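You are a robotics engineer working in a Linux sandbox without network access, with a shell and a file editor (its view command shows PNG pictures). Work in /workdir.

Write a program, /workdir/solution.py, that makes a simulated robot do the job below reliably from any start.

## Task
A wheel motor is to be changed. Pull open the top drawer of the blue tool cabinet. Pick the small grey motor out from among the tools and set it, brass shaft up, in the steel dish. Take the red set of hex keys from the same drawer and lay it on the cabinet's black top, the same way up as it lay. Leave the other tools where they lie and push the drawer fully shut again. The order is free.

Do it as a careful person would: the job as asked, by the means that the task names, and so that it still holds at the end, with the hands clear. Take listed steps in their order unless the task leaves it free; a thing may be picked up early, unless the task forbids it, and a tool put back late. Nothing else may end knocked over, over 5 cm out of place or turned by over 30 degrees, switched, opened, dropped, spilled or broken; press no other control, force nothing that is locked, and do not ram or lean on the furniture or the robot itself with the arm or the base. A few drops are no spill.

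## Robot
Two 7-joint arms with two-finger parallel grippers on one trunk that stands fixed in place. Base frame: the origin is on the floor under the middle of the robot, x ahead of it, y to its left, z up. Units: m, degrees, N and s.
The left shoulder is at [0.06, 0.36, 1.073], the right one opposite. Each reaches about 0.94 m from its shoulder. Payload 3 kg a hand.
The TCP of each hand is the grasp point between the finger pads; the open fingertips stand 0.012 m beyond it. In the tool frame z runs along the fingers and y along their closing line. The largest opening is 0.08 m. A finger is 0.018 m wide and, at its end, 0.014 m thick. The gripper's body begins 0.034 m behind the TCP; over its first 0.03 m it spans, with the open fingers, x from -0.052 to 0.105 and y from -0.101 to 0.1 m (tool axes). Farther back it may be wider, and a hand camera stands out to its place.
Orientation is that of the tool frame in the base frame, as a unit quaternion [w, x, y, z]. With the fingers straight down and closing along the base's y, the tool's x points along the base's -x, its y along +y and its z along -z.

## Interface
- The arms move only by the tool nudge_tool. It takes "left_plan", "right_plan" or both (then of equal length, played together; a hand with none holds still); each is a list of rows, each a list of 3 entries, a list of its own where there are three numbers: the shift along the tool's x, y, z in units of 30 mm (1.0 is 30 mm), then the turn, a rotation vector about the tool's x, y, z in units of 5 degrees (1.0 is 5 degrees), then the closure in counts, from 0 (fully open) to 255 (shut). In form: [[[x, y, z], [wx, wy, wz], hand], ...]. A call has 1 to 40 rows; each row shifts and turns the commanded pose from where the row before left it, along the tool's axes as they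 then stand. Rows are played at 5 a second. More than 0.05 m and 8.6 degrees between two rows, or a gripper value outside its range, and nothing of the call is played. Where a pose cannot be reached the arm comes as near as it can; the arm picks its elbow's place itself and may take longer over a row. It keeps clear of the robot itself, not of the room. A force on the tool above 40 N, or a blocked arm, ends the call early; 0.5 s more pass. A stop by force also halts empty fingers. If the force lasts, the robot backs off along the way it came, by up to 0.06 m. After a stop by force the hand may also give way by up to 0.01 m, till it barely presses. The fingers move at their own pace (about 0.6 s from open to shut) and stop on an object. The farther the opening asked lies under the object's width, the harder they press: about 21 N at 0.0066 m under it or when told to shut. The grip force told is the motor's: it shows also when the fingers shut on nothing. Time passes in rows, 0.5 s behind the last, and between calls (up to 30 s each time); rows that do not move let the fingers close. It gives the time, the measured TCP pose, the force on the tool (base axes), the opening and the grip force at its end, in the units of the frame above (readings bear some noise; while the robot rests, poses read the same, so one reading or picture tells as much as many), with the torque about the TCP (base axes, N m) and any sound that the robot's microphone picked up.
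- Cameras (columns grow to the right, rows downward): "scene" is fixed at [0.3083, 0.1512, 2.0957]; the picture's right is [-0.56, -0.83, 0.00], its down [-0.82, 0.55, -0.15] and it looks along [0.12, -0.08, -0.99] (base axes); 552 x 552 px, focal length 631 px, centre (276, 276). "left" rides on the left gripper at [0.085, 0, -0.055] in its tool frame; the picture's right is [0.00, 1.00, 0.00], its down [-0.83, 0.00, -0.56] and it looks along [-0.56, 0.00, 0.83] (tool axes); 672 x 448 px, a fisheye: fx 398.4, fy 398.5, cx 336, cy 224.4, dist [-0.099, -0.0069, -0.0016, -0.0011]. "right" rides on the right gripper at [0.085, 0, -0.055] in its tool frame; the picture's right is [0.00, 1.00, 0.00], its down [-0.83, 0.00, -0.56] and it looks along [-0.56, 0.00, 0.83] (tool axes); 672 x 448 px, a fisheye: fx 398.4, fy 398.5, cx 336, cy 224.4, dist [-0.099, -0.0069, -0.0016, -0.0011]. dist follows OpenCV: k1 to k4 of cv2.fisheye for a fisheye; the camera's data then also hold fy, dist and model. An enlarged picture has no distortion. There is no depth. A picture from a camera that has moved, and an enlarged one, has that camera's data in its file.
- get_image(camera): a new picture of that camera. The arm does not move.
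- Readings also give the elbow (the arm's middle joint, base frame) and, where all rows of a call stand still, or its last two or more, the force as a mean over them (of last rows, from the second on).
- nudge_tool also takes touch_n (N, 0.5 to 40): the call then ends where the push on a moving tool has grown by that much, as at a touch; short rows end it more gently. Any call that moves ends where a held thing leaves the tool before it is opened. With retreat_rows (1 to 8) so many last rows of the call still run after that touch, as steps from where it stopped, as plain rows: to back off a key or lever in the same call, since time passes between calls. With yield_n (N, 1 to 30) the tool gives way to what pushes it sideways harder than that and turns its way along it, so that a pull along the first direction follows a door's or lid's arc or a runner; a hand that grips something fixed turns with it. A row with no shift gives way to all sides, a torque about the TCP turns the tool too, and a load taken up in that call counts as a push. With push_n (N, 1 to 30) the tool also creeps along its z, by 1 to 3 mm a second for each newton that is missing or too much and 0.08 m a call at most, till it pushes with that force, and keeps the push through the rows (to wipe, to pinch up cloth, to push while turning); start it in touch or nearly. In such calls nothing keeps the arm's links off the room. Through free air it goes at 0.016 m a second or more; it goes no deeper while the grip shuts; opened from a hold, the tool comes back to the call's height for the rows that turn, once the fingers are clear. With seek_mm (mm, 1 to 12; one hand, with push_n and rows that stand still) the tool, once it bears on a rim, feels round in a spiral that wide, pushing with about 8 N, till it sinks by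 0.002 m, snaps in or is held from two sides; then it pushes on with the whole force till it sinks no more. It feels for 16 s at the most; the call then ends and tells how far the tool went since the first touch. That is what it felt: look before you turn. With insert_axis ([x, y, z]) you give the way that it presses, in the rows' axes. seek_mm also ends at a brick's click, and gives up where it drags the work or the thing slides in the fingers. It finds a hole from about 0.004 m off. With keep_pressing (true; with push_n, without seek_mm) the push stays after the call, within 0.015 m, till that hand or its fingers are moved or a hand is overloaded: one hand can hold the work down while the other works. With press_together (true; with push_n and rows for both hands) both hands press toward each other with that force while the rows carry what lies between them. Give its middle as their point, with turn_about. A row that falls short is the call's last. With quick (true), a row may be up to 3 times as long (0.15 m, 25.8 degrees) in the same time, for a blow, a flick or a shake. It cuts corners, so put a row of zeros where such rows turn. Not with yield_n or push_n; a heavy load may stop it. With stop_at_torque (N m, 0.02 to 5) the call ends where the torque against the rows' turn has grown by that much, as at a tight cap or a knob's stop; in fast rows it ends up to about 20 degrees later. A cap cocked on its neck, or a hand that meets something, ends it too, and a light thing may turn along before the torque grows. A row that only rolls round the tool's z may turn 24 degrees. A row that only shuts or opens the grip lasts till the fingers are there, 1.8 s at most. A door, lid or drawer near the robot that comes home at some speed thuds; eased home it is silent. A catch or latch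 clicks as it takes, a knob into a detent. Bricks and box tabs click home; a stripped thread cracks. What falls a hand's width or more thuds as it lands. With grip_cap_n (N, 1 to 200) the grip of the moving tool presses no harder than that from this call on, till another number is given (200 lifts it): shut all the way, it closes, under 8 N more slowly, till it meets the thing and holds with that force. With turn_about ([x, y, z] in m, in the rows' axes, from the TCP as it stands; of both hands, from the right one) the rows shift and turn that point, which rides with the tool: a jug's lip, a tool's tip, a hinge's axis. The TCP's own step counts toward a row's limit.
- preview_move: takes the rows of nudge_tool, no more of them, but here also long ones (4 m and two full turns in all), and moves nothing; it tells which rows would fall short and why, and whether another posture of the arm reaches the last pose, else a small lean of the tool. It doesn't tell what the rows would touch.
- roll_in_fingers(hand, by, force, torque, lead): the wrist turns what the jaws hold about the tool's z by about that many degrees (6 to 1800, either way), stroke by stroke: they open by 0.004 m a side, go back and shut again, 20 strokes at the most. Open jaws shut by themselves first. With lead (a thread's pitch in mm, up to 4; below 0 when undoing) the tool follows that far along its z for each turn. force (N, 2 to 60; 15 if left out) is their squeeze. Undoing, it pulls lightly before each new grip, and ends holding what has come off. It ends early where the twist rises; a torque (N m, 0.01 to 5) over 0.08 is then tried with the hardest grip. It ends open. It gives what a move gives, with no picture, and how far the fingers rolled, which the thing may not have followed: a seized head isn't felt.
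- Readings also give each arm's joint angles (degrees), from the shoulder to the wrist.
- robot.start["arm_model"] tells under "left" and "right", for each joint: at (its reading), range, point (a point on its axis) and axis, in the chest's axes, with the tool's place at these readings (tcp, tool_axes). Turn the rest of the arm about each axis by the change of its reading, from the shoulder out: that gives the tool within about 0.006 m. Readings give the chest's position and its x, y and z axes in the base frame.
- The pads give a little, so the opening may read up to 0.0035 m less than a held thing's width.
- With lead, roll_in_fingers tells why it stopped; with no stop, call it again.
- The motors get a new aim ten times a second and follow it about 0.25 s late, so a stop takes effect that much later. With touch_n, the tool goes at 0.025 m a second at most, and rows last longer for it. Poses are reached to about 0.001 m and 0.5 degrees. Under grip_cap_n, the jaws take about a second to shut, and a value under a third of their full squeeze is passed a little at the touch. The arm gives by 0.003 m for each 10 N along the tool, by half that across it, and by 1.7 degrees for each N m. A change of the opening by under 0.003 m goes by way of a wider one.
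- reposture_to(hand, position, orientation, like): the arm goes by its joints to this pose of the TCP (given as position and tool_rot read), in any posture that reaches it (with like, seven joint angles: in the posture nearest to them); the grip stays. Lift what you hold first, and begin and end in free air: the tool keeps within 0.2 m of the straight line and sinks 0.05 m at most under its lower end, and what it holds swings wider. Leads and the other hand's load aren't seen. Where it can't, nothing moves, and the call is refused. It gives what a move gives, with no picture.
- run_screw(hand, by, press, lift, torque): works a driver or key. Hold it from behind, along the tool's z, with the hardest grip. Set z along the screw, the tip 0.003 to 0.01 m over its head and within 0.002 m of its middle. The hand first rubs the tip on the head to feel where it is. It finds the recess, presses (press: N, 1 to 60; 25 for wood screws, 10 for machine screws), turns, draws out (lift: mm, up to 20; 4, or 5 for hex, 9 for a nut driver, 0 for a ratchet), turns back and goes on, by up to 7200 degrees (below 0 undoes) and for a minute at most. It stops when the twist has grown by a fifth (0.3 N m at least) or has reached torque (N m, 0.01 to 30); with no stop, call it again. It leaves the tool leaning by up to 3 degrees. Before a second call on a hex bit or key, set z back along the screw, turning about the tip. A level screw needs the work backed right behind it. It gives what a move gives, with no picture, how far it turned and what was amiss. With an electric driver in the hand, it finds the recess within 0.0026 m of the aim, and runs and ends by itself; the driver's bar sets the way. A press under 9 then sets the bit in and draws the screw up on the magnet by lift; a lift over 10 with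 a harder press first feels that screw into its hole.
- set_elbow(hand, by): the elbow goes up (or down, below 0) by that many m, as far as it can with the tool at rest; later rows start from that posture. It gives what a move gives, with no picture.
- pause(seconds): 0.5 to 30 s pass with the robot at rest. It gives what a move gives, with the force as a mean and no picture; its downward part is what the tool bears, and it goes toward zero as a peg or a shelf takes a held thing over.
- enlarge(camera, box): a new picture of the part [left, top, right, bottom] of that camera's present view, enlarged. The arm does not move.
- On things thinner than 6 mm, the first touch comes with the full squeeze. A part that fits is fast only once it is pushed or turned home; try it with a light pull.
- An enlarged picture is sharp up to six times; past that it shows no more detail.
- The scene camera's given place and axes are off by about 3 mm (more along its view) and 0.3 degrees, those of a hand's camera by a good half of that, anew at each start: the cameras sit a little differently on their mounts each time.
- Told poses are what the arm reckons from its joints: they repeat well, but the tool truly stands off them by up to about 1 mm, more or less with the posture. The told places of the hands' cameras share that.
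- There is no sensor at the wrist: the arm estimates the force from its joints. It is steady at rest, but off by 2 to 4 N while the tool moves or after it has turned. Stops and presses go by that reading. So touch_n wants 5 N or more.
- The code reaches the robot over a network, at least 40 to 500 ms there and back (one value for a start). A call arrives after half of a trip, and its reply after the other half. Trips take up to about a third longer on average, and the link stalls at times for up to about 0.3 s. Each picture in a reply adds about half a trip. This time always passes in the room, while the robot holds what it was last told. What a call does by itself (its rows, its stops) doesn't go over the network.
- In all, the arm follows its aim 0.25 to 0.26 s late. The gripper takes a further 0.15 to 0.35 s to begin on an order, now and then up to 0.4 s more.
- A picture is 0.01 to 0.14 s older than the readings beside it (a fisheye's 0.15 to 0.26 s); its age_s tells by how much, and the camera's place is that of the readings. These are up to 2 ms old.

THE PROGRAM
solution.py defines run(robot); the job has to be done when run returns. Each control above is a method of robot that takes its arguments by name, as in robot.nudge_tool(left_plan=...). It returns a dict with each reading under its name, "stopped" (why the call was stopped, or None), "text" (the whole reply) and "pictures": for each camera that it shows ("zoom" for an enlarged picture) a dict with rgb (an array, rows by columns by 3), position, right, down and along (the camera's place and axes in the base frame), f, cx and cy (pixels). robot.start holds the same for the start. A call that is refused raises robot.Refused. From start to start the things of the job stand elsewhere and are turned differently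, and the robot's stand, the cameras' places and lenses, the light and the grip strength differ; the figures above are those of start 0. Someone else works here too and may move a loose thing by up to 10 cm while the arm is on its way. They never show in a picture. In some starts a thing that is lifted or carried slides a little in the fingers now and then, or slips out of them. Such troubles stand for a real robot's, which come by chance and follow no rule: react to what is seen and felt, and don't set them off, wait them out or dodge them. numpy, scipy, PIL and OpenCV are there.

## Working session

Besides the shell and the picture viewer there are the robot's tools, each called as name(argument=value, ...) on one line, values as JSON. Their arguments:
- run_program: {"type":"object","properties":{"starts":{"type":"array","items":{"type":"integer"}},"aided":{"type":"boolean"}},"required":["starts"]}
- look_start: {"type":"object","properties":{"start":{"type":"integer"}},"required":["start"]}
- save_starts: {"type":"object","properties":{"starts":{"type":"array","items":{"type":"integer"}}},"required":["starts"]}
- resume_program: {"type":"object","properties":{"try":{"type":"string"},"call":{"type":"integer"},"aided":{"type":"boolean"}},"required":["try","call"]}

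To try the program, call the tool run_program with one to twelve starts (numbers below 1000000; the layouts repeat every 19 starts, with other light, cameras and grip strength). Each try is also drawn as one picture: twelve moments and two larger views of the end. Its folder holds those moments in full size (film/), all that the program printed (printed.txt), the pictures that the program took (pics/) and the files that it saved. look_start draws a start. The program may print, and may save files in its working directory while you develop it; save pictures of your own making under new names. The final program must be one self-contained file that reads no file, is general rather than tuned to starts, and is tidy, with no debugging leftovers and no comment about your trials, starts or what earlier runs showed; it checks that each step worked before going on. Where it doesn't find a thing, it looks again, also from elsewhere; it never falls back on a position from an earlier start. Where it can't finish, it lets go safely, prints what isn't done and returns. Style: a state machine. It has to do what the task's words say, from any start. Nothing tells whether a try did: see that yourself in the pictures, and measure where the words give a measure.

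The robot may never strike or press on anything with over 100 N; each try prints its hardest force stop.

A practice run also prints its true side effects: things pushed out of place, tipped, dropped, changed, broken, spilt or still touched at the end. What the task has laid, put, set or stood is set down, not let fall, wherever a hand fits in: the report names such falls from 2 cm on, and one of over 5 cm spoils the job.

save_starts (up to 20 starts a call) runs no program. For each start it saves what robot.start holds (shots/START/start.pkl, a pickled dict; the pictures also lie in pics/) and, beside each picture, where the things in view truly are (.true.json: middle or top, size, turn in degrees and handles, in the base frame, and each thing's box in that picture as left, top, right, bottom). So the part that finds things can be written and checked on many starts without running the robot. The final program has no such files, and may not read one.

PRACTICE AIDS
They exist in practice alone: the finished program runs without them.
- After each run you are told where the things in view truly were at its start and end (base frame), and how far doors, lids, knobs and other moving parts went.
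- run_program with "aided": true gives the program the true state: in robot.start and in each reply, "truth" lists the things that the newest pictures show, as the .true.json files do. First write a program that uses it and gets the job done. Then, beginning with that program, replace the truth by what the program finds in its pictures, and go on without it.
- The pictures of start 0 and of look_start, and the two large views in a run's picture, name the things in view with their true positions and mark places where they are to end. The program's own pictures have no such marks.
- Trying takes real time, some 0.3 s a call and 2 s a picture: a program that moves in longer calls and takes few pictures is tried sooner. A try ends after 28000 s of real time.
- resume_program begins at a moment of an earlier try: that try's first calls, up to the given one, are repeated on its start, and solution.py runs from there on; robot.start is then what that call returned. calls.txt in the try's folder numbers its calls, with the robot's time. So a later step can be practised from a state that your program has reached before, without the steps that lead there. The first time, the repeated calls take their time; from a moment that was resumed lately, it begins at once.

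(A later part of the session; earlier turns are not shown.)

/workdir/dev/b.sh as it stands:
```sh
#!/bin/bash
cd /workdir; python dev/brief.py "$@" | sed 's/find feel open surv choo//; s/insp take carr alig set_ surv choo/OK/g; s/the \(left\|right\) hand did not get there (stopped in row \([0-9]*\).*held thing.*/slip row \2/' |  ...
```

```bash
cd /workdir && ls && ls src dev && wc -l src/*.py && cat dev/build.sh && cat dev/c.sh && cat dev/tail.py
```

```text
dev
pics
runs
shots
solution.py
src
start0
dev:
b.sh
base.py
brief.py
build.sh
c.sh
cam.py
data.py
drop.py
kin.py
m.png
m_right.png
m_scene.png
marg.pkl
mont.py
pv.py
sol.py
solution_v1_dbg.py
src_v1
sub.py
t1.py
t10.py
t11.py
t12.py
t13.py
t14.py
t15.py
t16.py
t17.py
t18.py
t19.py
t2.py
t20.py
t21.py
t22.py
t23.py
t24.py
t3.py
t4.py
t5.py
t6.py
t7.py
t8.py
t9.py
tail.py
tb.sh
tumble.py
tumble0.py

src:
a_head.py
b_shapes.py
c_vision.py
d_cabinet.py
e_scene.py
f_arm.py
g_plan.py
h_job.py
  142 src/a_head.py
  113 src/b_shapes.py
  242 src/c_vision.py
  147 src/d_cabinet.py
  131 src/e_scene.py
  162 src/f_arm.py
  230 src/g_plan.py
  347 src/h_job.py
 1514 total
#!/bin/bash
cd /workdir; cat src/*.py > dev/sol.py
if [ "$1" = dbg ]; then cat dev/sol.py dev/tail.py > solution.py; elif [ "$1" = clean ]; then cp dev/sol.py solution.py; fi
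#!/bin/bash
/workdir/dev/b.sh "$1" | sed 's/FROM \[[^]]*\]//g; s/TRUE //g; s/!! #[0-9]* //g; s/rows before the end//g; s/CARRY: the [a-z ]* is not in the hand//g; s/reco surv choo/R/g; s/insp take carr/itc/g; s/TUMBLE: //g; s/hex key set/keys/g; s/shut surv choo fini/END/; s/  */ /g; s/NOTE[^)]*)/NOTE/g' | cut -c1-${2:-900}


# ======== development harness
import pickle, time, traceback
np.set_printoptions(precision=3, suppress=True, linewidth=200)
NAMES = {"dish": "weighing dish", "motor": "spare wheel motor", "hex key set": "hex key set", "tape measure": "tape measure", "pliers": "pliers"}
TRUTH = {}
import builtins
def print(*a):
    with open("log.txt", "a") as f: builtins.print(*a, file=f)
class Proxy:
    def __init__(s, robot):
        s._r = robot; s.Refused = robot.Refused; s.n = 0
        s.start = {k: v for k, v in robot.start.items() if k != "truth"}
        s.last = {k: v for k, v in s.start.items() if k != "pictures"}; s.note(robot.start)
        pickle.dump(dict(robot.start), open("start.pkl", "wb"))
    def note(s, r):
        for t in r.get("truth") or []:
            old = TRUTH.get(t["name"]); TRUTH[t["name"]] = t
            if t["name"] in ("weighing dish", "spare wheel motor", "hex key set") and old and (np.linalg.norm(np.subtract(old["centre"], t["centre"])) > 0.0025 or abs(old["tilt"] - t["tilt"]) > 2):
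                rel = ""
                for h in ("left", "right"):
                    w, x, y, z = s.last[h + "_tool_rot"]; R = Rotation.from_quat([x, y, z, w]).as_matrix()
                    d = (np.array(t["centre"]) - s.last[h + "_position"]) @ R
                    if np.linalg.norm(d) < 0.05: rel = "in hand %s" % np.round(d * 1000)
                print("        TRUE", t["name"][:7], t["centre"], "yaw", t["yaw"], "tilt", t["tilt"], rel or "FROM %s" % old["centre"])
    def __getattr__(s, name):
        f = getattr(s._r, name)
        def call(**k):
            r = f(**k); s.n += 1
            s.last.update({a: b for a, b in r.items() if a not in ("pictures", "truth", "text")})
            if name in ("get_image", "enlarge"):
                print("    #%d" % s.n, name, k)
                pickle.dump(dict(r, readings=dict(s.last), known=dict(TRUTH)), open("p%03d.pkl" % s.n, "wb"))
            elif name == "pause": pass
            elif name == "preview_move":
                print("    #%d" % s.n, name, r["text"][:300])
            else:
                h = k.get("hand") or ("left" if "left_plan" in k else "right")
                w, x, y, z = r[h + "_tool_rot"]; R = Rotation.from_quat([x, y, z, w]).as_matrix()
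                print("    #%d %.0fs %s %s n%d%s" % (s.n, r["time_s"], name[:5], h[0], len(k.get(h + "_plan", [])), " T%g" % k["touch_n"] if "touch_n" in k else ""),
                      r[h + "_position"], "ypr %.0f %.0f %.0f" % (wrapped(bearing(R[:, 1]) - 90), np.degrees(np.arcsin(-R[2, 0])), np.degrees(np.arcsin(R[2, 1]))),
                      "F", r[h + "_contact_force"], "op", r[h + "_opening"], r[h + "_grip_force"], "J", [int(round(a)) for a in r[h + "_joint angles"]],
                      ("STOP " + r["stopped"][:200]) if r["stopped"] else "", [(a, b) for a, b in r.items() if "sound" in a or "heard" in a] or "")
            extra = [l for l in r["text"].split("\n") if ("short" in l or "near as" in l or "reach" in l)]
            if extra: print("NOTE", " / ".join(extra)[:250])
            s.note(r)
            return {a: b for a, b in r.items() if a != "truth"}
        return call

def errs(scene):
    out = []
    for shape, frame in scene.poses.items():
        if shape is PLIERS: continue
        t = TRUTH.get(NAMES[shape.name])
        if t: out.append("%s %s %.0f t%.0f/%d" % (shape.name[:4], np.round((frame[:2, 3] - t["centre"][:2]) * 1000), 0 if shape is DISH else wrapped(bearing(frame[:3, 0]) - t["yaw"]), tilt(frame), t["tilt"]))
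        else: out.append("%s at %s t%.0f" % (shape.name[:4], frame[:3, 3], tilt(frame)))
    return " | ".join(out)

def traced(name):
    f = getattr(Job, name)
    def g(self):
        print("==", name); t0 = time.process_time()
        r = f(self)
        if name in ("survey", "inspect", "align"): print("  seen:", errs(self.scene), "cpu %.1f" % (time.process_time() - t0))
        if name in ("choose", "inspect") and self.grasp: print("  grasp:", self.part and self.part.name, self.grasp.arm.side, "cost %.1f" % self.grasp.cost, self.grasp.tool[:3, 3], "w", self.grasp.width, "op %.3f" % self.grasp.opening, "hold", self.grasp.hold[:3, 3])
        if name in ("carry", "align") and self.place: print("  place:", self.place.tool[:3, 3], "cost %.1f" % self.place.cost)
        if name in ("find_cabinet", "feel_handle", "open_drawer", "survey", "shut_drawer") and "top tool cabinet drawer" in TRUTH:
            d = TRUTH["top tool cabinet drawer"]
            print("  cabinet err", np.round((self.scene.cabinet[:2, 3] - d["handles"][0][:2] - [d["now"], 0]) * 1000, 1), "yaw %.2f" % bearing(self.scene.cabinet[:3, 0]), "travel %.4f" % self.scene.travel, d["now"])
        return r
    setattr(Job, name, g)
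for _s in State: traced(_s.name.lower())
_resight = settle_level
def run(robot):
    try:
        Job(Proxy(robot)).run()
    except Exception:
        print("CRASH", traceback.format_exc()); builtins.print("CRASH")
```

```bash
cd /workdir && cat src/a_*.py src/b_*.py src/c_*.py
```

```text
"""Fetch the spare wheel motor and the hex key set from the tool cabinet.

The job is a state machine (class Job, at the end of the file). Things are found
by fitting painted shape models to the hand cameras' pictures; grasps and
set-downs are chosen against a height map of what stands around them.

Lengths are in metres and angles in degrees. Poses are 4 x 4 matrices in the base frame.
"""
from collections import Counter
from contextlib import suppress
from copy import copy
from dataclasses import dataclass, replace
from enum import Enum, auto
from itertools import product

import cv2
import numpy as np
from scipy.optimize import least_squares
from scipy.spatial.transform import Rotation

# The cabinet's own frame has its origin on the floor under the middle of the shut
# handle's front face; u runs into the cabinet and v to the left.
MAT_U, MAT_V, MAT_Z = (0.041, 0.480), 0.328, 0.960      # the black top
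CASE_U, CASE_V, RIM_Z = (0.032, 0.492), 0.340, 0.968    # the blue rim round it
PANEL_U, PANEL_Z = (0.034, 0.053), 0.931                # the drawer's blue front
LIP_Z, LIP_HEIGHT = 0.9165, 0.025                       # the handle's turned-down lip
TRAY_U, TRAY_V, TRAY_Z = 0.056, 0.300, 0.852            # inside of the drawer
WALL_Z = 0.911                                          # top of the drawer's walls
PULL = 0.362                                            # a little short of the runners' end
DISH_RADIUS, DISH_FLOOR_Z, DISH_RIM_Z = 0.059, 0.971, 0.994
TOOLS_Z, ODDMENTS_Z, BINDER_Z = 0.894, 0.994, 1.290     # heights allowed for other things
CARRY_Z = 1.016                                         # underside of a part carried over the top
CLEAR_Z = 1.055                                         # a hand here clears all but the binder
HIGH_Z = 1.150                                          # and here it may turn any way

FULL_OPENING = 0.080
FINGERTIP = 0.012
GIVE = 0.0035                                           # of the hand, after it has felt a touch
HANDLE_LANE_Y = 0.12                                    # the right wrist passes the trunk here
CAMERA = np.array([0.085, 0.0, -0.055])                 # in the tool frame
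UP = np.array([0.0, 0.0, 1.0])
FINGERS_DOWN = np.diag([-1.0, 1.0, -1.0])


class Trouble(Exception):
    """A step cannot be carried out."""


# ---------------------------------------------------------------- geometry

def turn(axis, degrees):
    return Rotation.from_euler(axis, degrees, degrees=True).as_matrix()


def turn_by(vector):
    return Rotation.from_rotvec(vector, degrees=True).as_matrix()


def unit(vector):
    return np.asarray(vector, float) / np.linalg.norm(vector)


def swing(start, end):
    """Rotation vector of the shortest turn from one direction to another."""
    axis = np.cross(start, end)
    size = np.linalg.norm(axis)
    angle = np.degrees(np.arctan2(size, np.dot(start, end)))
    return angle * (axis / size if size > 1e-9 else np.array([1.0, 0.0, 0.0]))


def pose(position, rotation=np.eye(3)):
    """One pose, or a stack of them."""
    position, rotation = np.asarray(position, float), np.asarray(rotation, float)
    out = np.zeros(np.broadcast_shapes(position.shape[:-1], rotation.shape[:-2]) + (4, 4))
    out[..., :3, :3], out[..., :3, 3], out[..., 3, 3] = rotation, position, 1.0
    return out


def carry(frame, points):
    """Points given in a frame (or in each of a stack of frames), in that frame's parent."""
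    return np.asarray(points, float) @ np.swapaxes(frame[..., :3, :3], -1, -2) + (
        frame[..., None, :3, 3] if frame.ndim > 2 else frame[:3, 3])


def shifted(frame, offset):
    return pose(frame[..., :3, 3] + offset, frame[..., :3, :3])


def at_height(frame, z):
    out = frame.copy()
    out[..., 2, 3] = z
    return out


def gap(first, second):
    """Distance and angle between poses."""
    cosine = ((first[..., :3, :3] * second[..., :3, :3]).sum((-1, -2)) - 1) / 2
    return (np.linalg.norm(first[..., :3, 3] - second[..., :3, 3], axis=-1),
            np.degrees(np.arccos(np.clip(cosine, -1, 1))))


def near(first, second, distance, angle):
    apart, turned = gap(first, second)
    return (apart <= distance) & (turned <= angle)


def tilt(frame):
    return np.degrees(np.arccos(np.clip(frame[2, 2], -1, 1)))


def hand_rotation(yaw, lean):
    """Fingers down and tipped ahead by `lean`, with the camera behind them."""
    return turn("z", yaw) @ turn("y", -lean) @ FINGERS_DOWN


def wrapped(degrees):
    return (degrees + 180) % 360 - 180


def bearing(vector):
    return np.degrees(np.arctan2(vector[..., 1], vector[..., 0]))


def box(*values):
    return np.array(list(product(*values)), float)


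def skin(xs, ys, zs, step):
    """Points spread over the faces of a box."""
    grid = box(*(np.linspace(a, b, int(np.ceil((b - a) / step)) + 1) for a, b in (xs, ys, zs)))
    return grid[((grid == grid.min(0)) | (grid == grid.max(0))).any(1)]


def drum(radius, zs, x=0.0, y=0.0, sides=14):
    angles = np.linspace(0, 2 * np.pi, sides, endpoint=False)
    return np.array([(x + radius * np.cos(a), y + radius * np.sin(a), z) for a in angles for z in zs])


def ramp(value, low, high):
    return np.clip((value - low) / (high - low), 0.0, 1.0)


# ---------------------------------------------------------------- shapes

@dataclass(eq=False)
class Shape:
    """A thing as painted convex pieces, in its own frame with z up."""
    name: str
    pieces: list            # (paint, corners); the first paint is the one searched for
    rests: list             # its own direction that points up, for each way it can lie
    grips: tuple = ()       # (its axis to close the fingers along, width, point to hold)

    def __post_init__(self):
        self.corners = np.vstack([corners for _, corners in self.pieces])
        self.radius = np.linalg.norm(self.corners, axis=1).max()
        self.lows = np.array([corners.min(0) for _, corners in self.pieces])
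        self.highs = np.array([corners.max(0) for _, corners in self.pieces])
        ends = np.cumsum([len(corners) for _, corners in self.pieces])
        self.spans = [(paint, slice(end - len(corners), end)) for (paint, corners), end in zip(self.pieces, ends)]

    def far_to_near(self, eye):
        """Paint and corner numbers of the pieces, in the order to draw them for an eye."""
        parted = self.highs[:, None] <= self.lows[None] + 1e-6
        level = (self.highs[:, None] + self.lows[None]) / 2
        side = parted * np.sign(eye - level)
        behind = (side - side.transpose(1, 0, 2))
        covered = (behind > 0).any(2) & ~(behind < 0).any(2)
        depth = np.zeros(len(self.pieces))
        for _ in self.pieces:
            depth = (covered * (depth + 1)).max(1)
        return [self.spans[index] for index in np.argsort(-depth, kind="stable")]

    def resting(self, rest, x, y, yaw, support):
        """Its pose when it lies that way up on a level surface."""
        up = unit(rest)
        return pose([x, y, support - (self.corners @ up).min()], turn("z", yaw) @ turn_by(swing(up, UP)))

    def regrasps(self, start, end):
        """How often it must be taken and set down to turn it from one way up to another."""
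        angle = np.linalg.norm(swing(start, end))
        about_a_grip = any(abs(start[axis]) + abs(end[axis]) < 0.2 for axis, _, _ in self.grips)
        return 0 if angle < 15 else 1 if angle < 100 and about_a_grip else 2


MOTOR = Shape(
    "motor",
    [("green", np.vstack([box((-0.0228, 0.0228), (-0.023, 0.023), (0.005, 0.007)),
                          box((-0.021, 0.021), (-0.025, 0.025), (0.005, 0.007))])),
     ("dark", drum(0.022, (-0.013, 0.005), y=0.003)),
     ("white", box((-0.009, 0.009), (-0.023, -0.0165), (0.007, 0.013))),
     ("dark", drum(0.008, (0.007, 0.012), y=0.003)),
     ("yellow", drum(0.004, (0.012, 0.024), y=0.003, sides=8))],
    rests=[(0, 0, 1), (1, 0, 0.05), (-1, 0, 0.05), (0, -1, 0), (0, 1, 0.33),
           (0.67, 0, -0.74), (-0.67, 0, -0.74), (0, -0.69, -0.73), (0, 0.45, -0.89)],
    grips=((0, 0.0455, (0, 0.003, 0)), (1, 0.050, (0, 0, 0)), (2, 0.037, (0, 0.003, 0.0055))))

KEYS = Shape(
    "hex key set",
    [("red", box((-0.0525, 0.0525), (0.0125, 0.018), (-0.014, 0.014))),
     ("red", box((-0.0525, 0.0525), (-0.018, -0.0125), (-0.014, 0.014))),
     ("red", box((-0.026, 0.026), (-0.0125, 0.0125), (-0.014, -0.005))),
     ("green", box((-0.048, 0.009), (0.006, 0.0105), (0.005, 0.010))),
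     ("white", box((-0.048, 0.017), (0.001, 0.006), (0.005, 0.010))),
     ("blue", box((-0.048, 0.025), (-0.0047, 0.001), (0.005, 0.010))),
     ("yellow", box((-0.048, 0.034), (-0.0125, -0.0047), (0.004, 0.011)))],
    rests=[(0, 0, 1), (0, 1, 0), (0, -1, 0), (0, 0, -1), (1, 0, 0), (-1, 0, 0)],
    grips=((1, 0.036, (0, 0, 0)), (2, 0.028, (0, 0, 0))))

TAPE = Shape(
    "tape measure",
    [("blue", drum(0.0255, (0.0145, 0.018), x=-0.002)[:, [0, 2, 1]]),
     ("blue", drum(0.0255, (-0.018, -0.0145), x=-0.002)[:, [0, 2, 1]]),
     ("dark", box((-0.012, 0.010), (0.018, 0.020), (-0.022, 0.022))),
     ("dark", box((-0.020, 0.016), (-0.0185, -0.018), (-0.012, 0.012))),
     ("dark", np.vstack([drum(0.0335, (-0.0145, 0.0145), x=-0.002)[:, [0, 2, 1]],
                         box((-0.035, 0.035), (-0.0145, 0.0145), (-0.0335,))])),
     ("blue", np.array([(x, y, z) for y in (-0.0075, 0.0075)
                        for x, z in ((0.012, 0.031), (0.016, 0.035), (0.029, 0.022), (0.026, 0.019))]))],
    rests=[(0, 0, 1)])

PLIERS = Shape(
    "pliers",
    [("red", np.vstack([box((x,), (side * (y - 0.0035), side * (y + 0.0035)), (-0.006, 0.006)) for x, y in ends]))
     for side in (-1, 1) for ends in (((-0.050, 0.020), (0.016, 0.020)), ((0.016, 0.020), (0.048, 0.0145)))]
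    + [("steel", box((0.066, 0.110), (-0.009, 0.009), (-0.004, 0.004)))],
    rests=[(0, 0, 1)])

DISH = Shape("dish", [("steel", drum(DISH_RADIUS, (MAT_Z - DISH_RIM_Z, 0.0), sides=24))], rests=[(0, 0, 1)])

# The gripper in the tool frame, without its fingers.
HAND = np.vstack([
    skin((-0.020, 0.020), (-0.102, 0.102), (-0.064, -0.034), 0.0105),   # body, lower part
    skin((-0.024, 0.024), (-0.102, 0.102), (-0.105, -0.080), 0.026),    # body, upper part
    skin((-0.053, -0.030), (-0.017, 0.017), (-0.081, -0.045), 0.012),   # housing on its back
    skin((0.076, 0.109), (-0.013, 0.013), (-0.083, -0.049), 0.012),     # camera
    box((0.035, 0.055), (-0.006, 0.006), (-0.072,)),                    # camera bracket
    box((-0.07, -0.04), (-0.08, -0.05), (-0.10,)),                      # grip on the wrist
    drum(0.047, (-0.11, -0.15, -0.22, -0.29))])                         # wrist


def finger_boxes(opening):
    """Tip and root of each finger, as x, y and z ranges in the tool frame."""
    for side in (-1, 1):
        for half, inner, outer, zs in ((0.009, 0.0, 0.0155, (-0.007, FINGERTIP)),
                                       (0.010, 0.006, 0.021, (-0.016, -0.008)),
                                       (0.011, 0.012, 0.027, (-0.034, -0.018))):
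            yield (-half, half), sorted(side * (opening / 2 + y) for y in (inner, outer)), zs


def finger_points(opening, width):
    """Points on the open fingers, and on the way that their tips go to close on a thing."""
    swept = box((-0.009, 0.009), np.outer((-0.5, 0.5), (width, (width + opening) / 2)).ravel(), (FINGERTIP,))
    return np.vstack([swept, *(skin(*ranges, 0.011) for ranges in finger_boxes(opening))])


# ---------------------------------------------------------------- pictures

PAINTS = ("dark", "green", "red", "yellow", "blue", "white", "steel")
CERTAIN, SURE, PLAUSIBLE = 0.7, 0.55, 0.25  # qualities of a fit
GLIMPSE = 3e-4                # m^2; less of a thing than this tells nothing
MAT_COLOUR = (41, 36, 30)     # as a well exposed camera shows it
LEVELS = np.arange(256)       # of a pixel, and the light that each stands for (sRGB)
LIGHT = np.where(LEVELS > 10, ((LEVELS / 255 + 0.055) / 1.055) ** 2.4, LEVELS / 255 / 12.92)


def colour_gains(picture):
    """Factors that even out a camera's exposure and colour cast, by the black top in a picture."""
    view = View(picture, np.ones(3))
    colours = view.rgb[view.open > 0]
    grey = colours.mean(1)
    black = colours[(grey <= 1.8 * np.percentile(grey, 8)) & (colours[:, 2] <= 1.15 * colours[:, 0])]
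    return np.interp(MAT_COLOUR, LEVELS, LIGHT) / np.interp(np.median(black, 0).clip(1), LEVELS, LIGHT)


class View:
    """One picture with its camera. `blind` lists convex bodies that block part of it."""

    def __init__(self, picture, gains, blind=()):
        self.camera = picture
        self.origin = np.array(picture["position"], float)
        self.axes = Rotation.from_matrix(
            np.column_stack([picture[key] for key in ("right", "down", "along")])).as_matrix()
        evened = np.interp(LIGHT[:, None] * gains, LIGHT, LEVELS).astype(np.float32)
        self.rgb = cv2.GaussianBlur(evened[np.asarray(picture["rgb"]), [0, 1, 2]], (0, 0), 0.7)
        self.open = np.full(self.rgb.shape[:2], 255, np.uint8)
        if picture.get("model") == "fisheye":
            rows, columns = np.indices(self.open.shape)
            self.open[np.hypot(columns - picture["cx"], rows - picture["cy"]) > 0.88 * picture["f"]] = 0
        for body in blind:
            self.blot(self.open, body, border=12)
        grey = self.rgb.mean(2)[self.open > 0]
        dull = grey[(grey > 18) & (grey < 85)]
        self.black = float(np.median(dull)) if dull.size else 40.0

    def blot(self, image, body, border):
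        """Set to zero the pixels that show a convex body, and so many round it."""
        outline = cv2.convexHull(self.project(body).astype(np.int32))
        cv2.fillConvexPoly(image, outline, 0)
        cv2.polylines(image, [outline], True, 0, 2 * border)

    def without(self, body):
        """The same view with a convex body blacked out."""
        other = copy(self)
        other.rgb = self.rgb.copy()
        self.blot(other.rgb, body, border=5)
        return other

    def project(self, points):
        camera = self.camera
        x, y, z = np.moveaxis((points - self.origin) @ self.axes, -1, 0)
        if camera.get("model") == "fisheye":
            off = np.maximum(np.hypot(x, y), 1e-9)
            angle = np.minimum(np.arctan2(off, z), 1.3)
            scale = angle * np.polyval([*camera["dist"][::-1], 1.0], angle ** 2) / off
        else:
            scale = 1 / np.maximum(z, 1e-3)
        return np.stack([camera["cx"] + camera["f"] * x * scale,
                         camera["cy"] + camera.get("fy", camera["f"]) * y * scale], -1)

    def sample(self, grid):
        """Colours seen at a two-dimensional grid of points, and which of them are in sight."""
        pixels = self.project(grid).astype(np.float32)
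        return (cv2.remap(self.rgb, pixels, None, cv2.INTER_LINEAR),
                cv2.remap(self.open, pixels, None, cv2.INTER_NEAREST) > 0)

    def paints(self, grid):
        """How much each point looks like each paint (0 to 1), and which points are in sight."""
        rgb, seen = self.sample(grid)
        r, g, b = np.moveaxis(np.log(rgb + 8), -1, 0)
        light = rgb.mean(-1) / self.black
        lit = ramp(rgb.max(-1), 14, 24)
        found = {
            "green": ramp(g - (r + b) / 2, 0.10, 0.22) * ramp(g - r, -0.10, 0.0) * ramp(light, 4.5, 3.5) * lit,
            "red": ramp(r + b - 2 * g, 0.15, 0.35) * ramp(r - g, 0.35, 0.60) * lit,
            "yellow": ramp(g - b, 0.40, 0.60) * ramp(r - g, 0.0, 0.12) * ramp(light, 0.9, 1.4),
            "blue": ramp(b - r, 0.03, 0.25) * ramp(b - g, -0.03, 0.08) * lit,
            "white": ramp(light, 2.2, 3.2) * ramp(r - b, 0.8, 0.55),
            "steel": ramp(light, 1.6, 2.2) * ramp(b - r, 0.45, 0.25),
        }
        return {paint: share * seen for paint, share in found.items()}, seen


class Patch:
    """The part of a view round one place, ready to be compared with a shape."""
    SIZE = 150

    def __init__(self, view, centre, half_width, relief=None):
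        self.origin = view.origin
        along = unit(centre - view.origin)
        right = unit(np.cross(view.axes[:, 1], along))
        self.axes = np.column_stack([right, np.cross(along, right), along])
        ticks = np.linspace(-half_width, half_width, self.SIZE)
        grid = centre + ticks[None, :, None] * self.axes[:, 0] + ticks[:, None, None] * self.axes[:, 1]
        self.cell = ticks[1] - ticks[0]
        self.focal = np.linalg.norm(centre - view.origin) / self.cell
        found, seen = view.paints(grid)
        if relief is not None:
            seen &= ~relief.hides(view.origin, grid, centre[2] + 0.025)
        votes = {paint: 1.6 * share - 0.6 for paint, share in found.items()}
        votes["green"] = np.maximum(votes["green"], 0.8 * found["white"] - 0.6)  # glare on the board
        self.votes = np.stack([votes.get(paint, 0.0) * seen for paint in PAINTS], -1).astype(np.float32).ravel()
        self.seen = seen.ravel()

    def compare(self, shape, frame):
        """Summed votes for the shape in this pose, and the painted area in sight (both m^2)."""
        eye = (self.origin - frame[:3, 3]) @ frame[:3, :3]
        local = (carry(frame, shape.corners) - self.origin) @ self.axes
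        pixels = local[:, :2] / np.maximum(local[:, 2:], 0.01) * self.focal + (self.SIZE - 1) / 2
        pixels = np.round(pixels * 16).astype(np.int32)
        drawing = np.zeros((self.SIZE, self.SIZE), np.uint8)
        for paint, span in shape.far_to_near(eye):
            cv2.fillConvexPoly(drawing, cv2.convexHull(pixels[span]), PAINTS.index(paint), shift=4)
        painted = np.flatnonzero(drawing.ravel() > 0)
        votes = self.votes[painted * len(PAINTS) + drawing.ravel()[painted]].sum()
        return np.array([votes, np.count_nonzero(self.seen[painted])]) * self.cell ** 2


@dataclass
class Sighting:
    pose: np.ndarray
    score: float    # m^2 of agreeing picture
    area: float     # m^2 in sight, which is the best possible score

    @property
    def quality(self):
        return self.score / max(self.area, GLIMPSE)

    @property
    def merit(self):
        return self.score * abs(self.quality)


def judge(shape, patches, frame):
    return Sighting(frame, *sum(patch.compare(shape, frame) for patch in patches))


def settle(shape, patches, frame, shifts, turns, steps=(4, 2, 1, 0.5)):
    """Climb to the pose that fits best, shifting and turning along the given axes only."""
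    per_mm = np.degrees(0.001 / shape.radius)
    moves = [(0.001 * np.asarray(axis), np.zeros(3)) for axis in shifts]
    moves += [(np.zeros(3), per_mm * np.asarray(axis)) for axis in turns]
    best = judge(shape, patches, frame)
    for step in steps:
        trials = [(size * shift, turn_by(size * spin)) for shift, spin in moves for size in (step, -step)]
        for _ in range(12):
            before = best
            for shift, spin in trials:
                trial = judge(shape, patches, pose(best.pose[:3, 3] + shift, spin @ best.pose[:3, :3]))
                if trial.score > best.score:
                    best = trial
            if best is before:
                break
    return best


def settle_level(shape, patches, frame, steps=(4, 2, 1, 0.5)):
    return settle(shape, patches, frame, turn("z", bearing(frame[:3, 0])).T[:2], [UP], steps)


def patches_round(shape, views, centre, relief):
    return [Patch(view, np.array(centre), shape.radius + 0.028, relief) for view in views]


def fit_lying(shape, patches, spot, support, rest):
    """The best pose near a spot for the shape lying one way up."""
    rough = [judge(shape, patches, shape.resting(rest, *spot[:2], yaw, support)) for yaw in range(0, 360, 20)]
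    rough.sort(key=lambda sighting: -sighting.score)
    finer = [settle_level(shape, patches, sighting.pose, (6, 3)) for sighting in rough[:6]]
    return settle_level(shape, patches, max(finer, key=lambda sighting: sighting.score).pose, (2, 1, 0.5))


def fit_held(shape, view, tool, hold):
    """How a thing sits in the fingers now, in the tool frame; it may have sunk or swung there."""
    starts = [tool @ pose([0, 0, 0], turn("y", angle)) @ shifted(hold, -sunk * tool[2, :3])
              for sunk in (0.0, 0.008) for angle in range(-60, 61, 10)]
    patches = patches_round(shape, [view], (tool @ hold)[:3, 3], None)
    starts.sort(key=lambda frame: -judge(shape, patches, frame).merit)
    fits = [settle(shape, patches, frame, tool[:3, :3].T, tool[:3, 1:3].T) for frame in starts[:4]]
    best = max(fits, key=lambda sighting: sighting.merit)
    if best.quality < SURE or near(best.pose, tool @ hold, 0.012, 15):
        return hold
    return np.linalg.inv(tool) @ at_height(best.pose, min(best.pose[2, 3], (tool @ hold)[2, 3]))


def peaks(image, count, spacing):
    """Row, column and value of the highest peaks of an image."""
    image = image.astype(np.float32)
    for _ in range(count):
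        _, value, _, (column, row) = cv2.minMaxLoc(image)
        yield row, column, value
        cv2.circle(image, (column, row), int(spacing), -1.0, -1)


def likely_spots(shape, views, area, rest):
    """Where the shape's first paint shows most, at the height that it has with that way up."""
    paint, corners = shape.pieces[0]
    grid = area.grid(carry(shape.resting(rest, 0, 0, 0, area.z), corners)[:, 2].mean(), cell=0.003)
    width = int(min(1.5 * shape.radius, 0.085) / 0.003) | 1
    disc = cv2.getStructuringElement(cv2.MORPH_ELLIPSE, (width, width)).astype(np.float32)
    heat = cv2.filter2D(sum(view.paints(grid)[0][paint] for view in views), -1, disc / disc.sum(),
                        borderType=cv2.BORDER_CONSTANT)
    heat = cv2.GaussianBlur(heat, (0, 0), width / 6) * (area.inset(grid) > 0.01)
    return [grid[row, column] for row, column, value in peaks(heat, min(2 + len(views), 5), width) if value > 0.015]


def find(shape, views, area, relief=None):
    """Search a level area for the shape, lying any way up; None if nothing there looks like it."""
    best = None
    for rest in shape.rests if views else ():
        for spot in likely_spots(shape, views, area, rest):
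            if best and best.quality > CERTAIN and np.linalg.norm(spot - best.pose[:3, 3]) > 2 * shape.radius:
                continue
            sighting = fit_lying(shape, patches_round(shape, views, spot, relief), spot, area.support(spot), rest)
            middle = sighting.pose[:3, 3]
            possible = area.inset(middle) > 0.008 and area.support(middle) == area.support(spot)
            if possible and (best is None or sighting.merit > best.merit):
                best = sighting
    return best if best and best.quality > PLAUSIBLE else None


def find_dish(views, area):
    """The dish's pose, or None. It mirrors its surroundings, so only its rim is looked for."""
    cell, sides = 0.001, 48
    grid = area.grid(DISH_RIM_Z - 0.0015, cell)
    contrast = in_sight = 0
    for view in views:
        rgb, seen = view.sample(grid)
        light = np.where(seen, np.log(rgb[..., :2].mean(-1) + 8), np.nan)
        for outward in drum(1 / cell, (0,), sides=sides)[:, :2]:
            rim, beyond = (np.roll(light, -np.round(outward * radius).astype(int), (0, 1))
                           for radius in (DISH_RADIUS - 0.001, DISH_RADIUS + 0.003))
            contrast += np.nan_to_num(np.tanh(2.5 * (rim - beyond)))
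            in_sight += np.isfinite(rim - beyond)
    row, column, quality = next(peaks(cv2.GaussianBlur(contrast / np.maximum(in_sight, sides / 2), (0, 0), 0.8), 1, 1))
    return at_height(pose(grid[row, column]), DISH_RIM_Z) if quality > 0.45 else None
```

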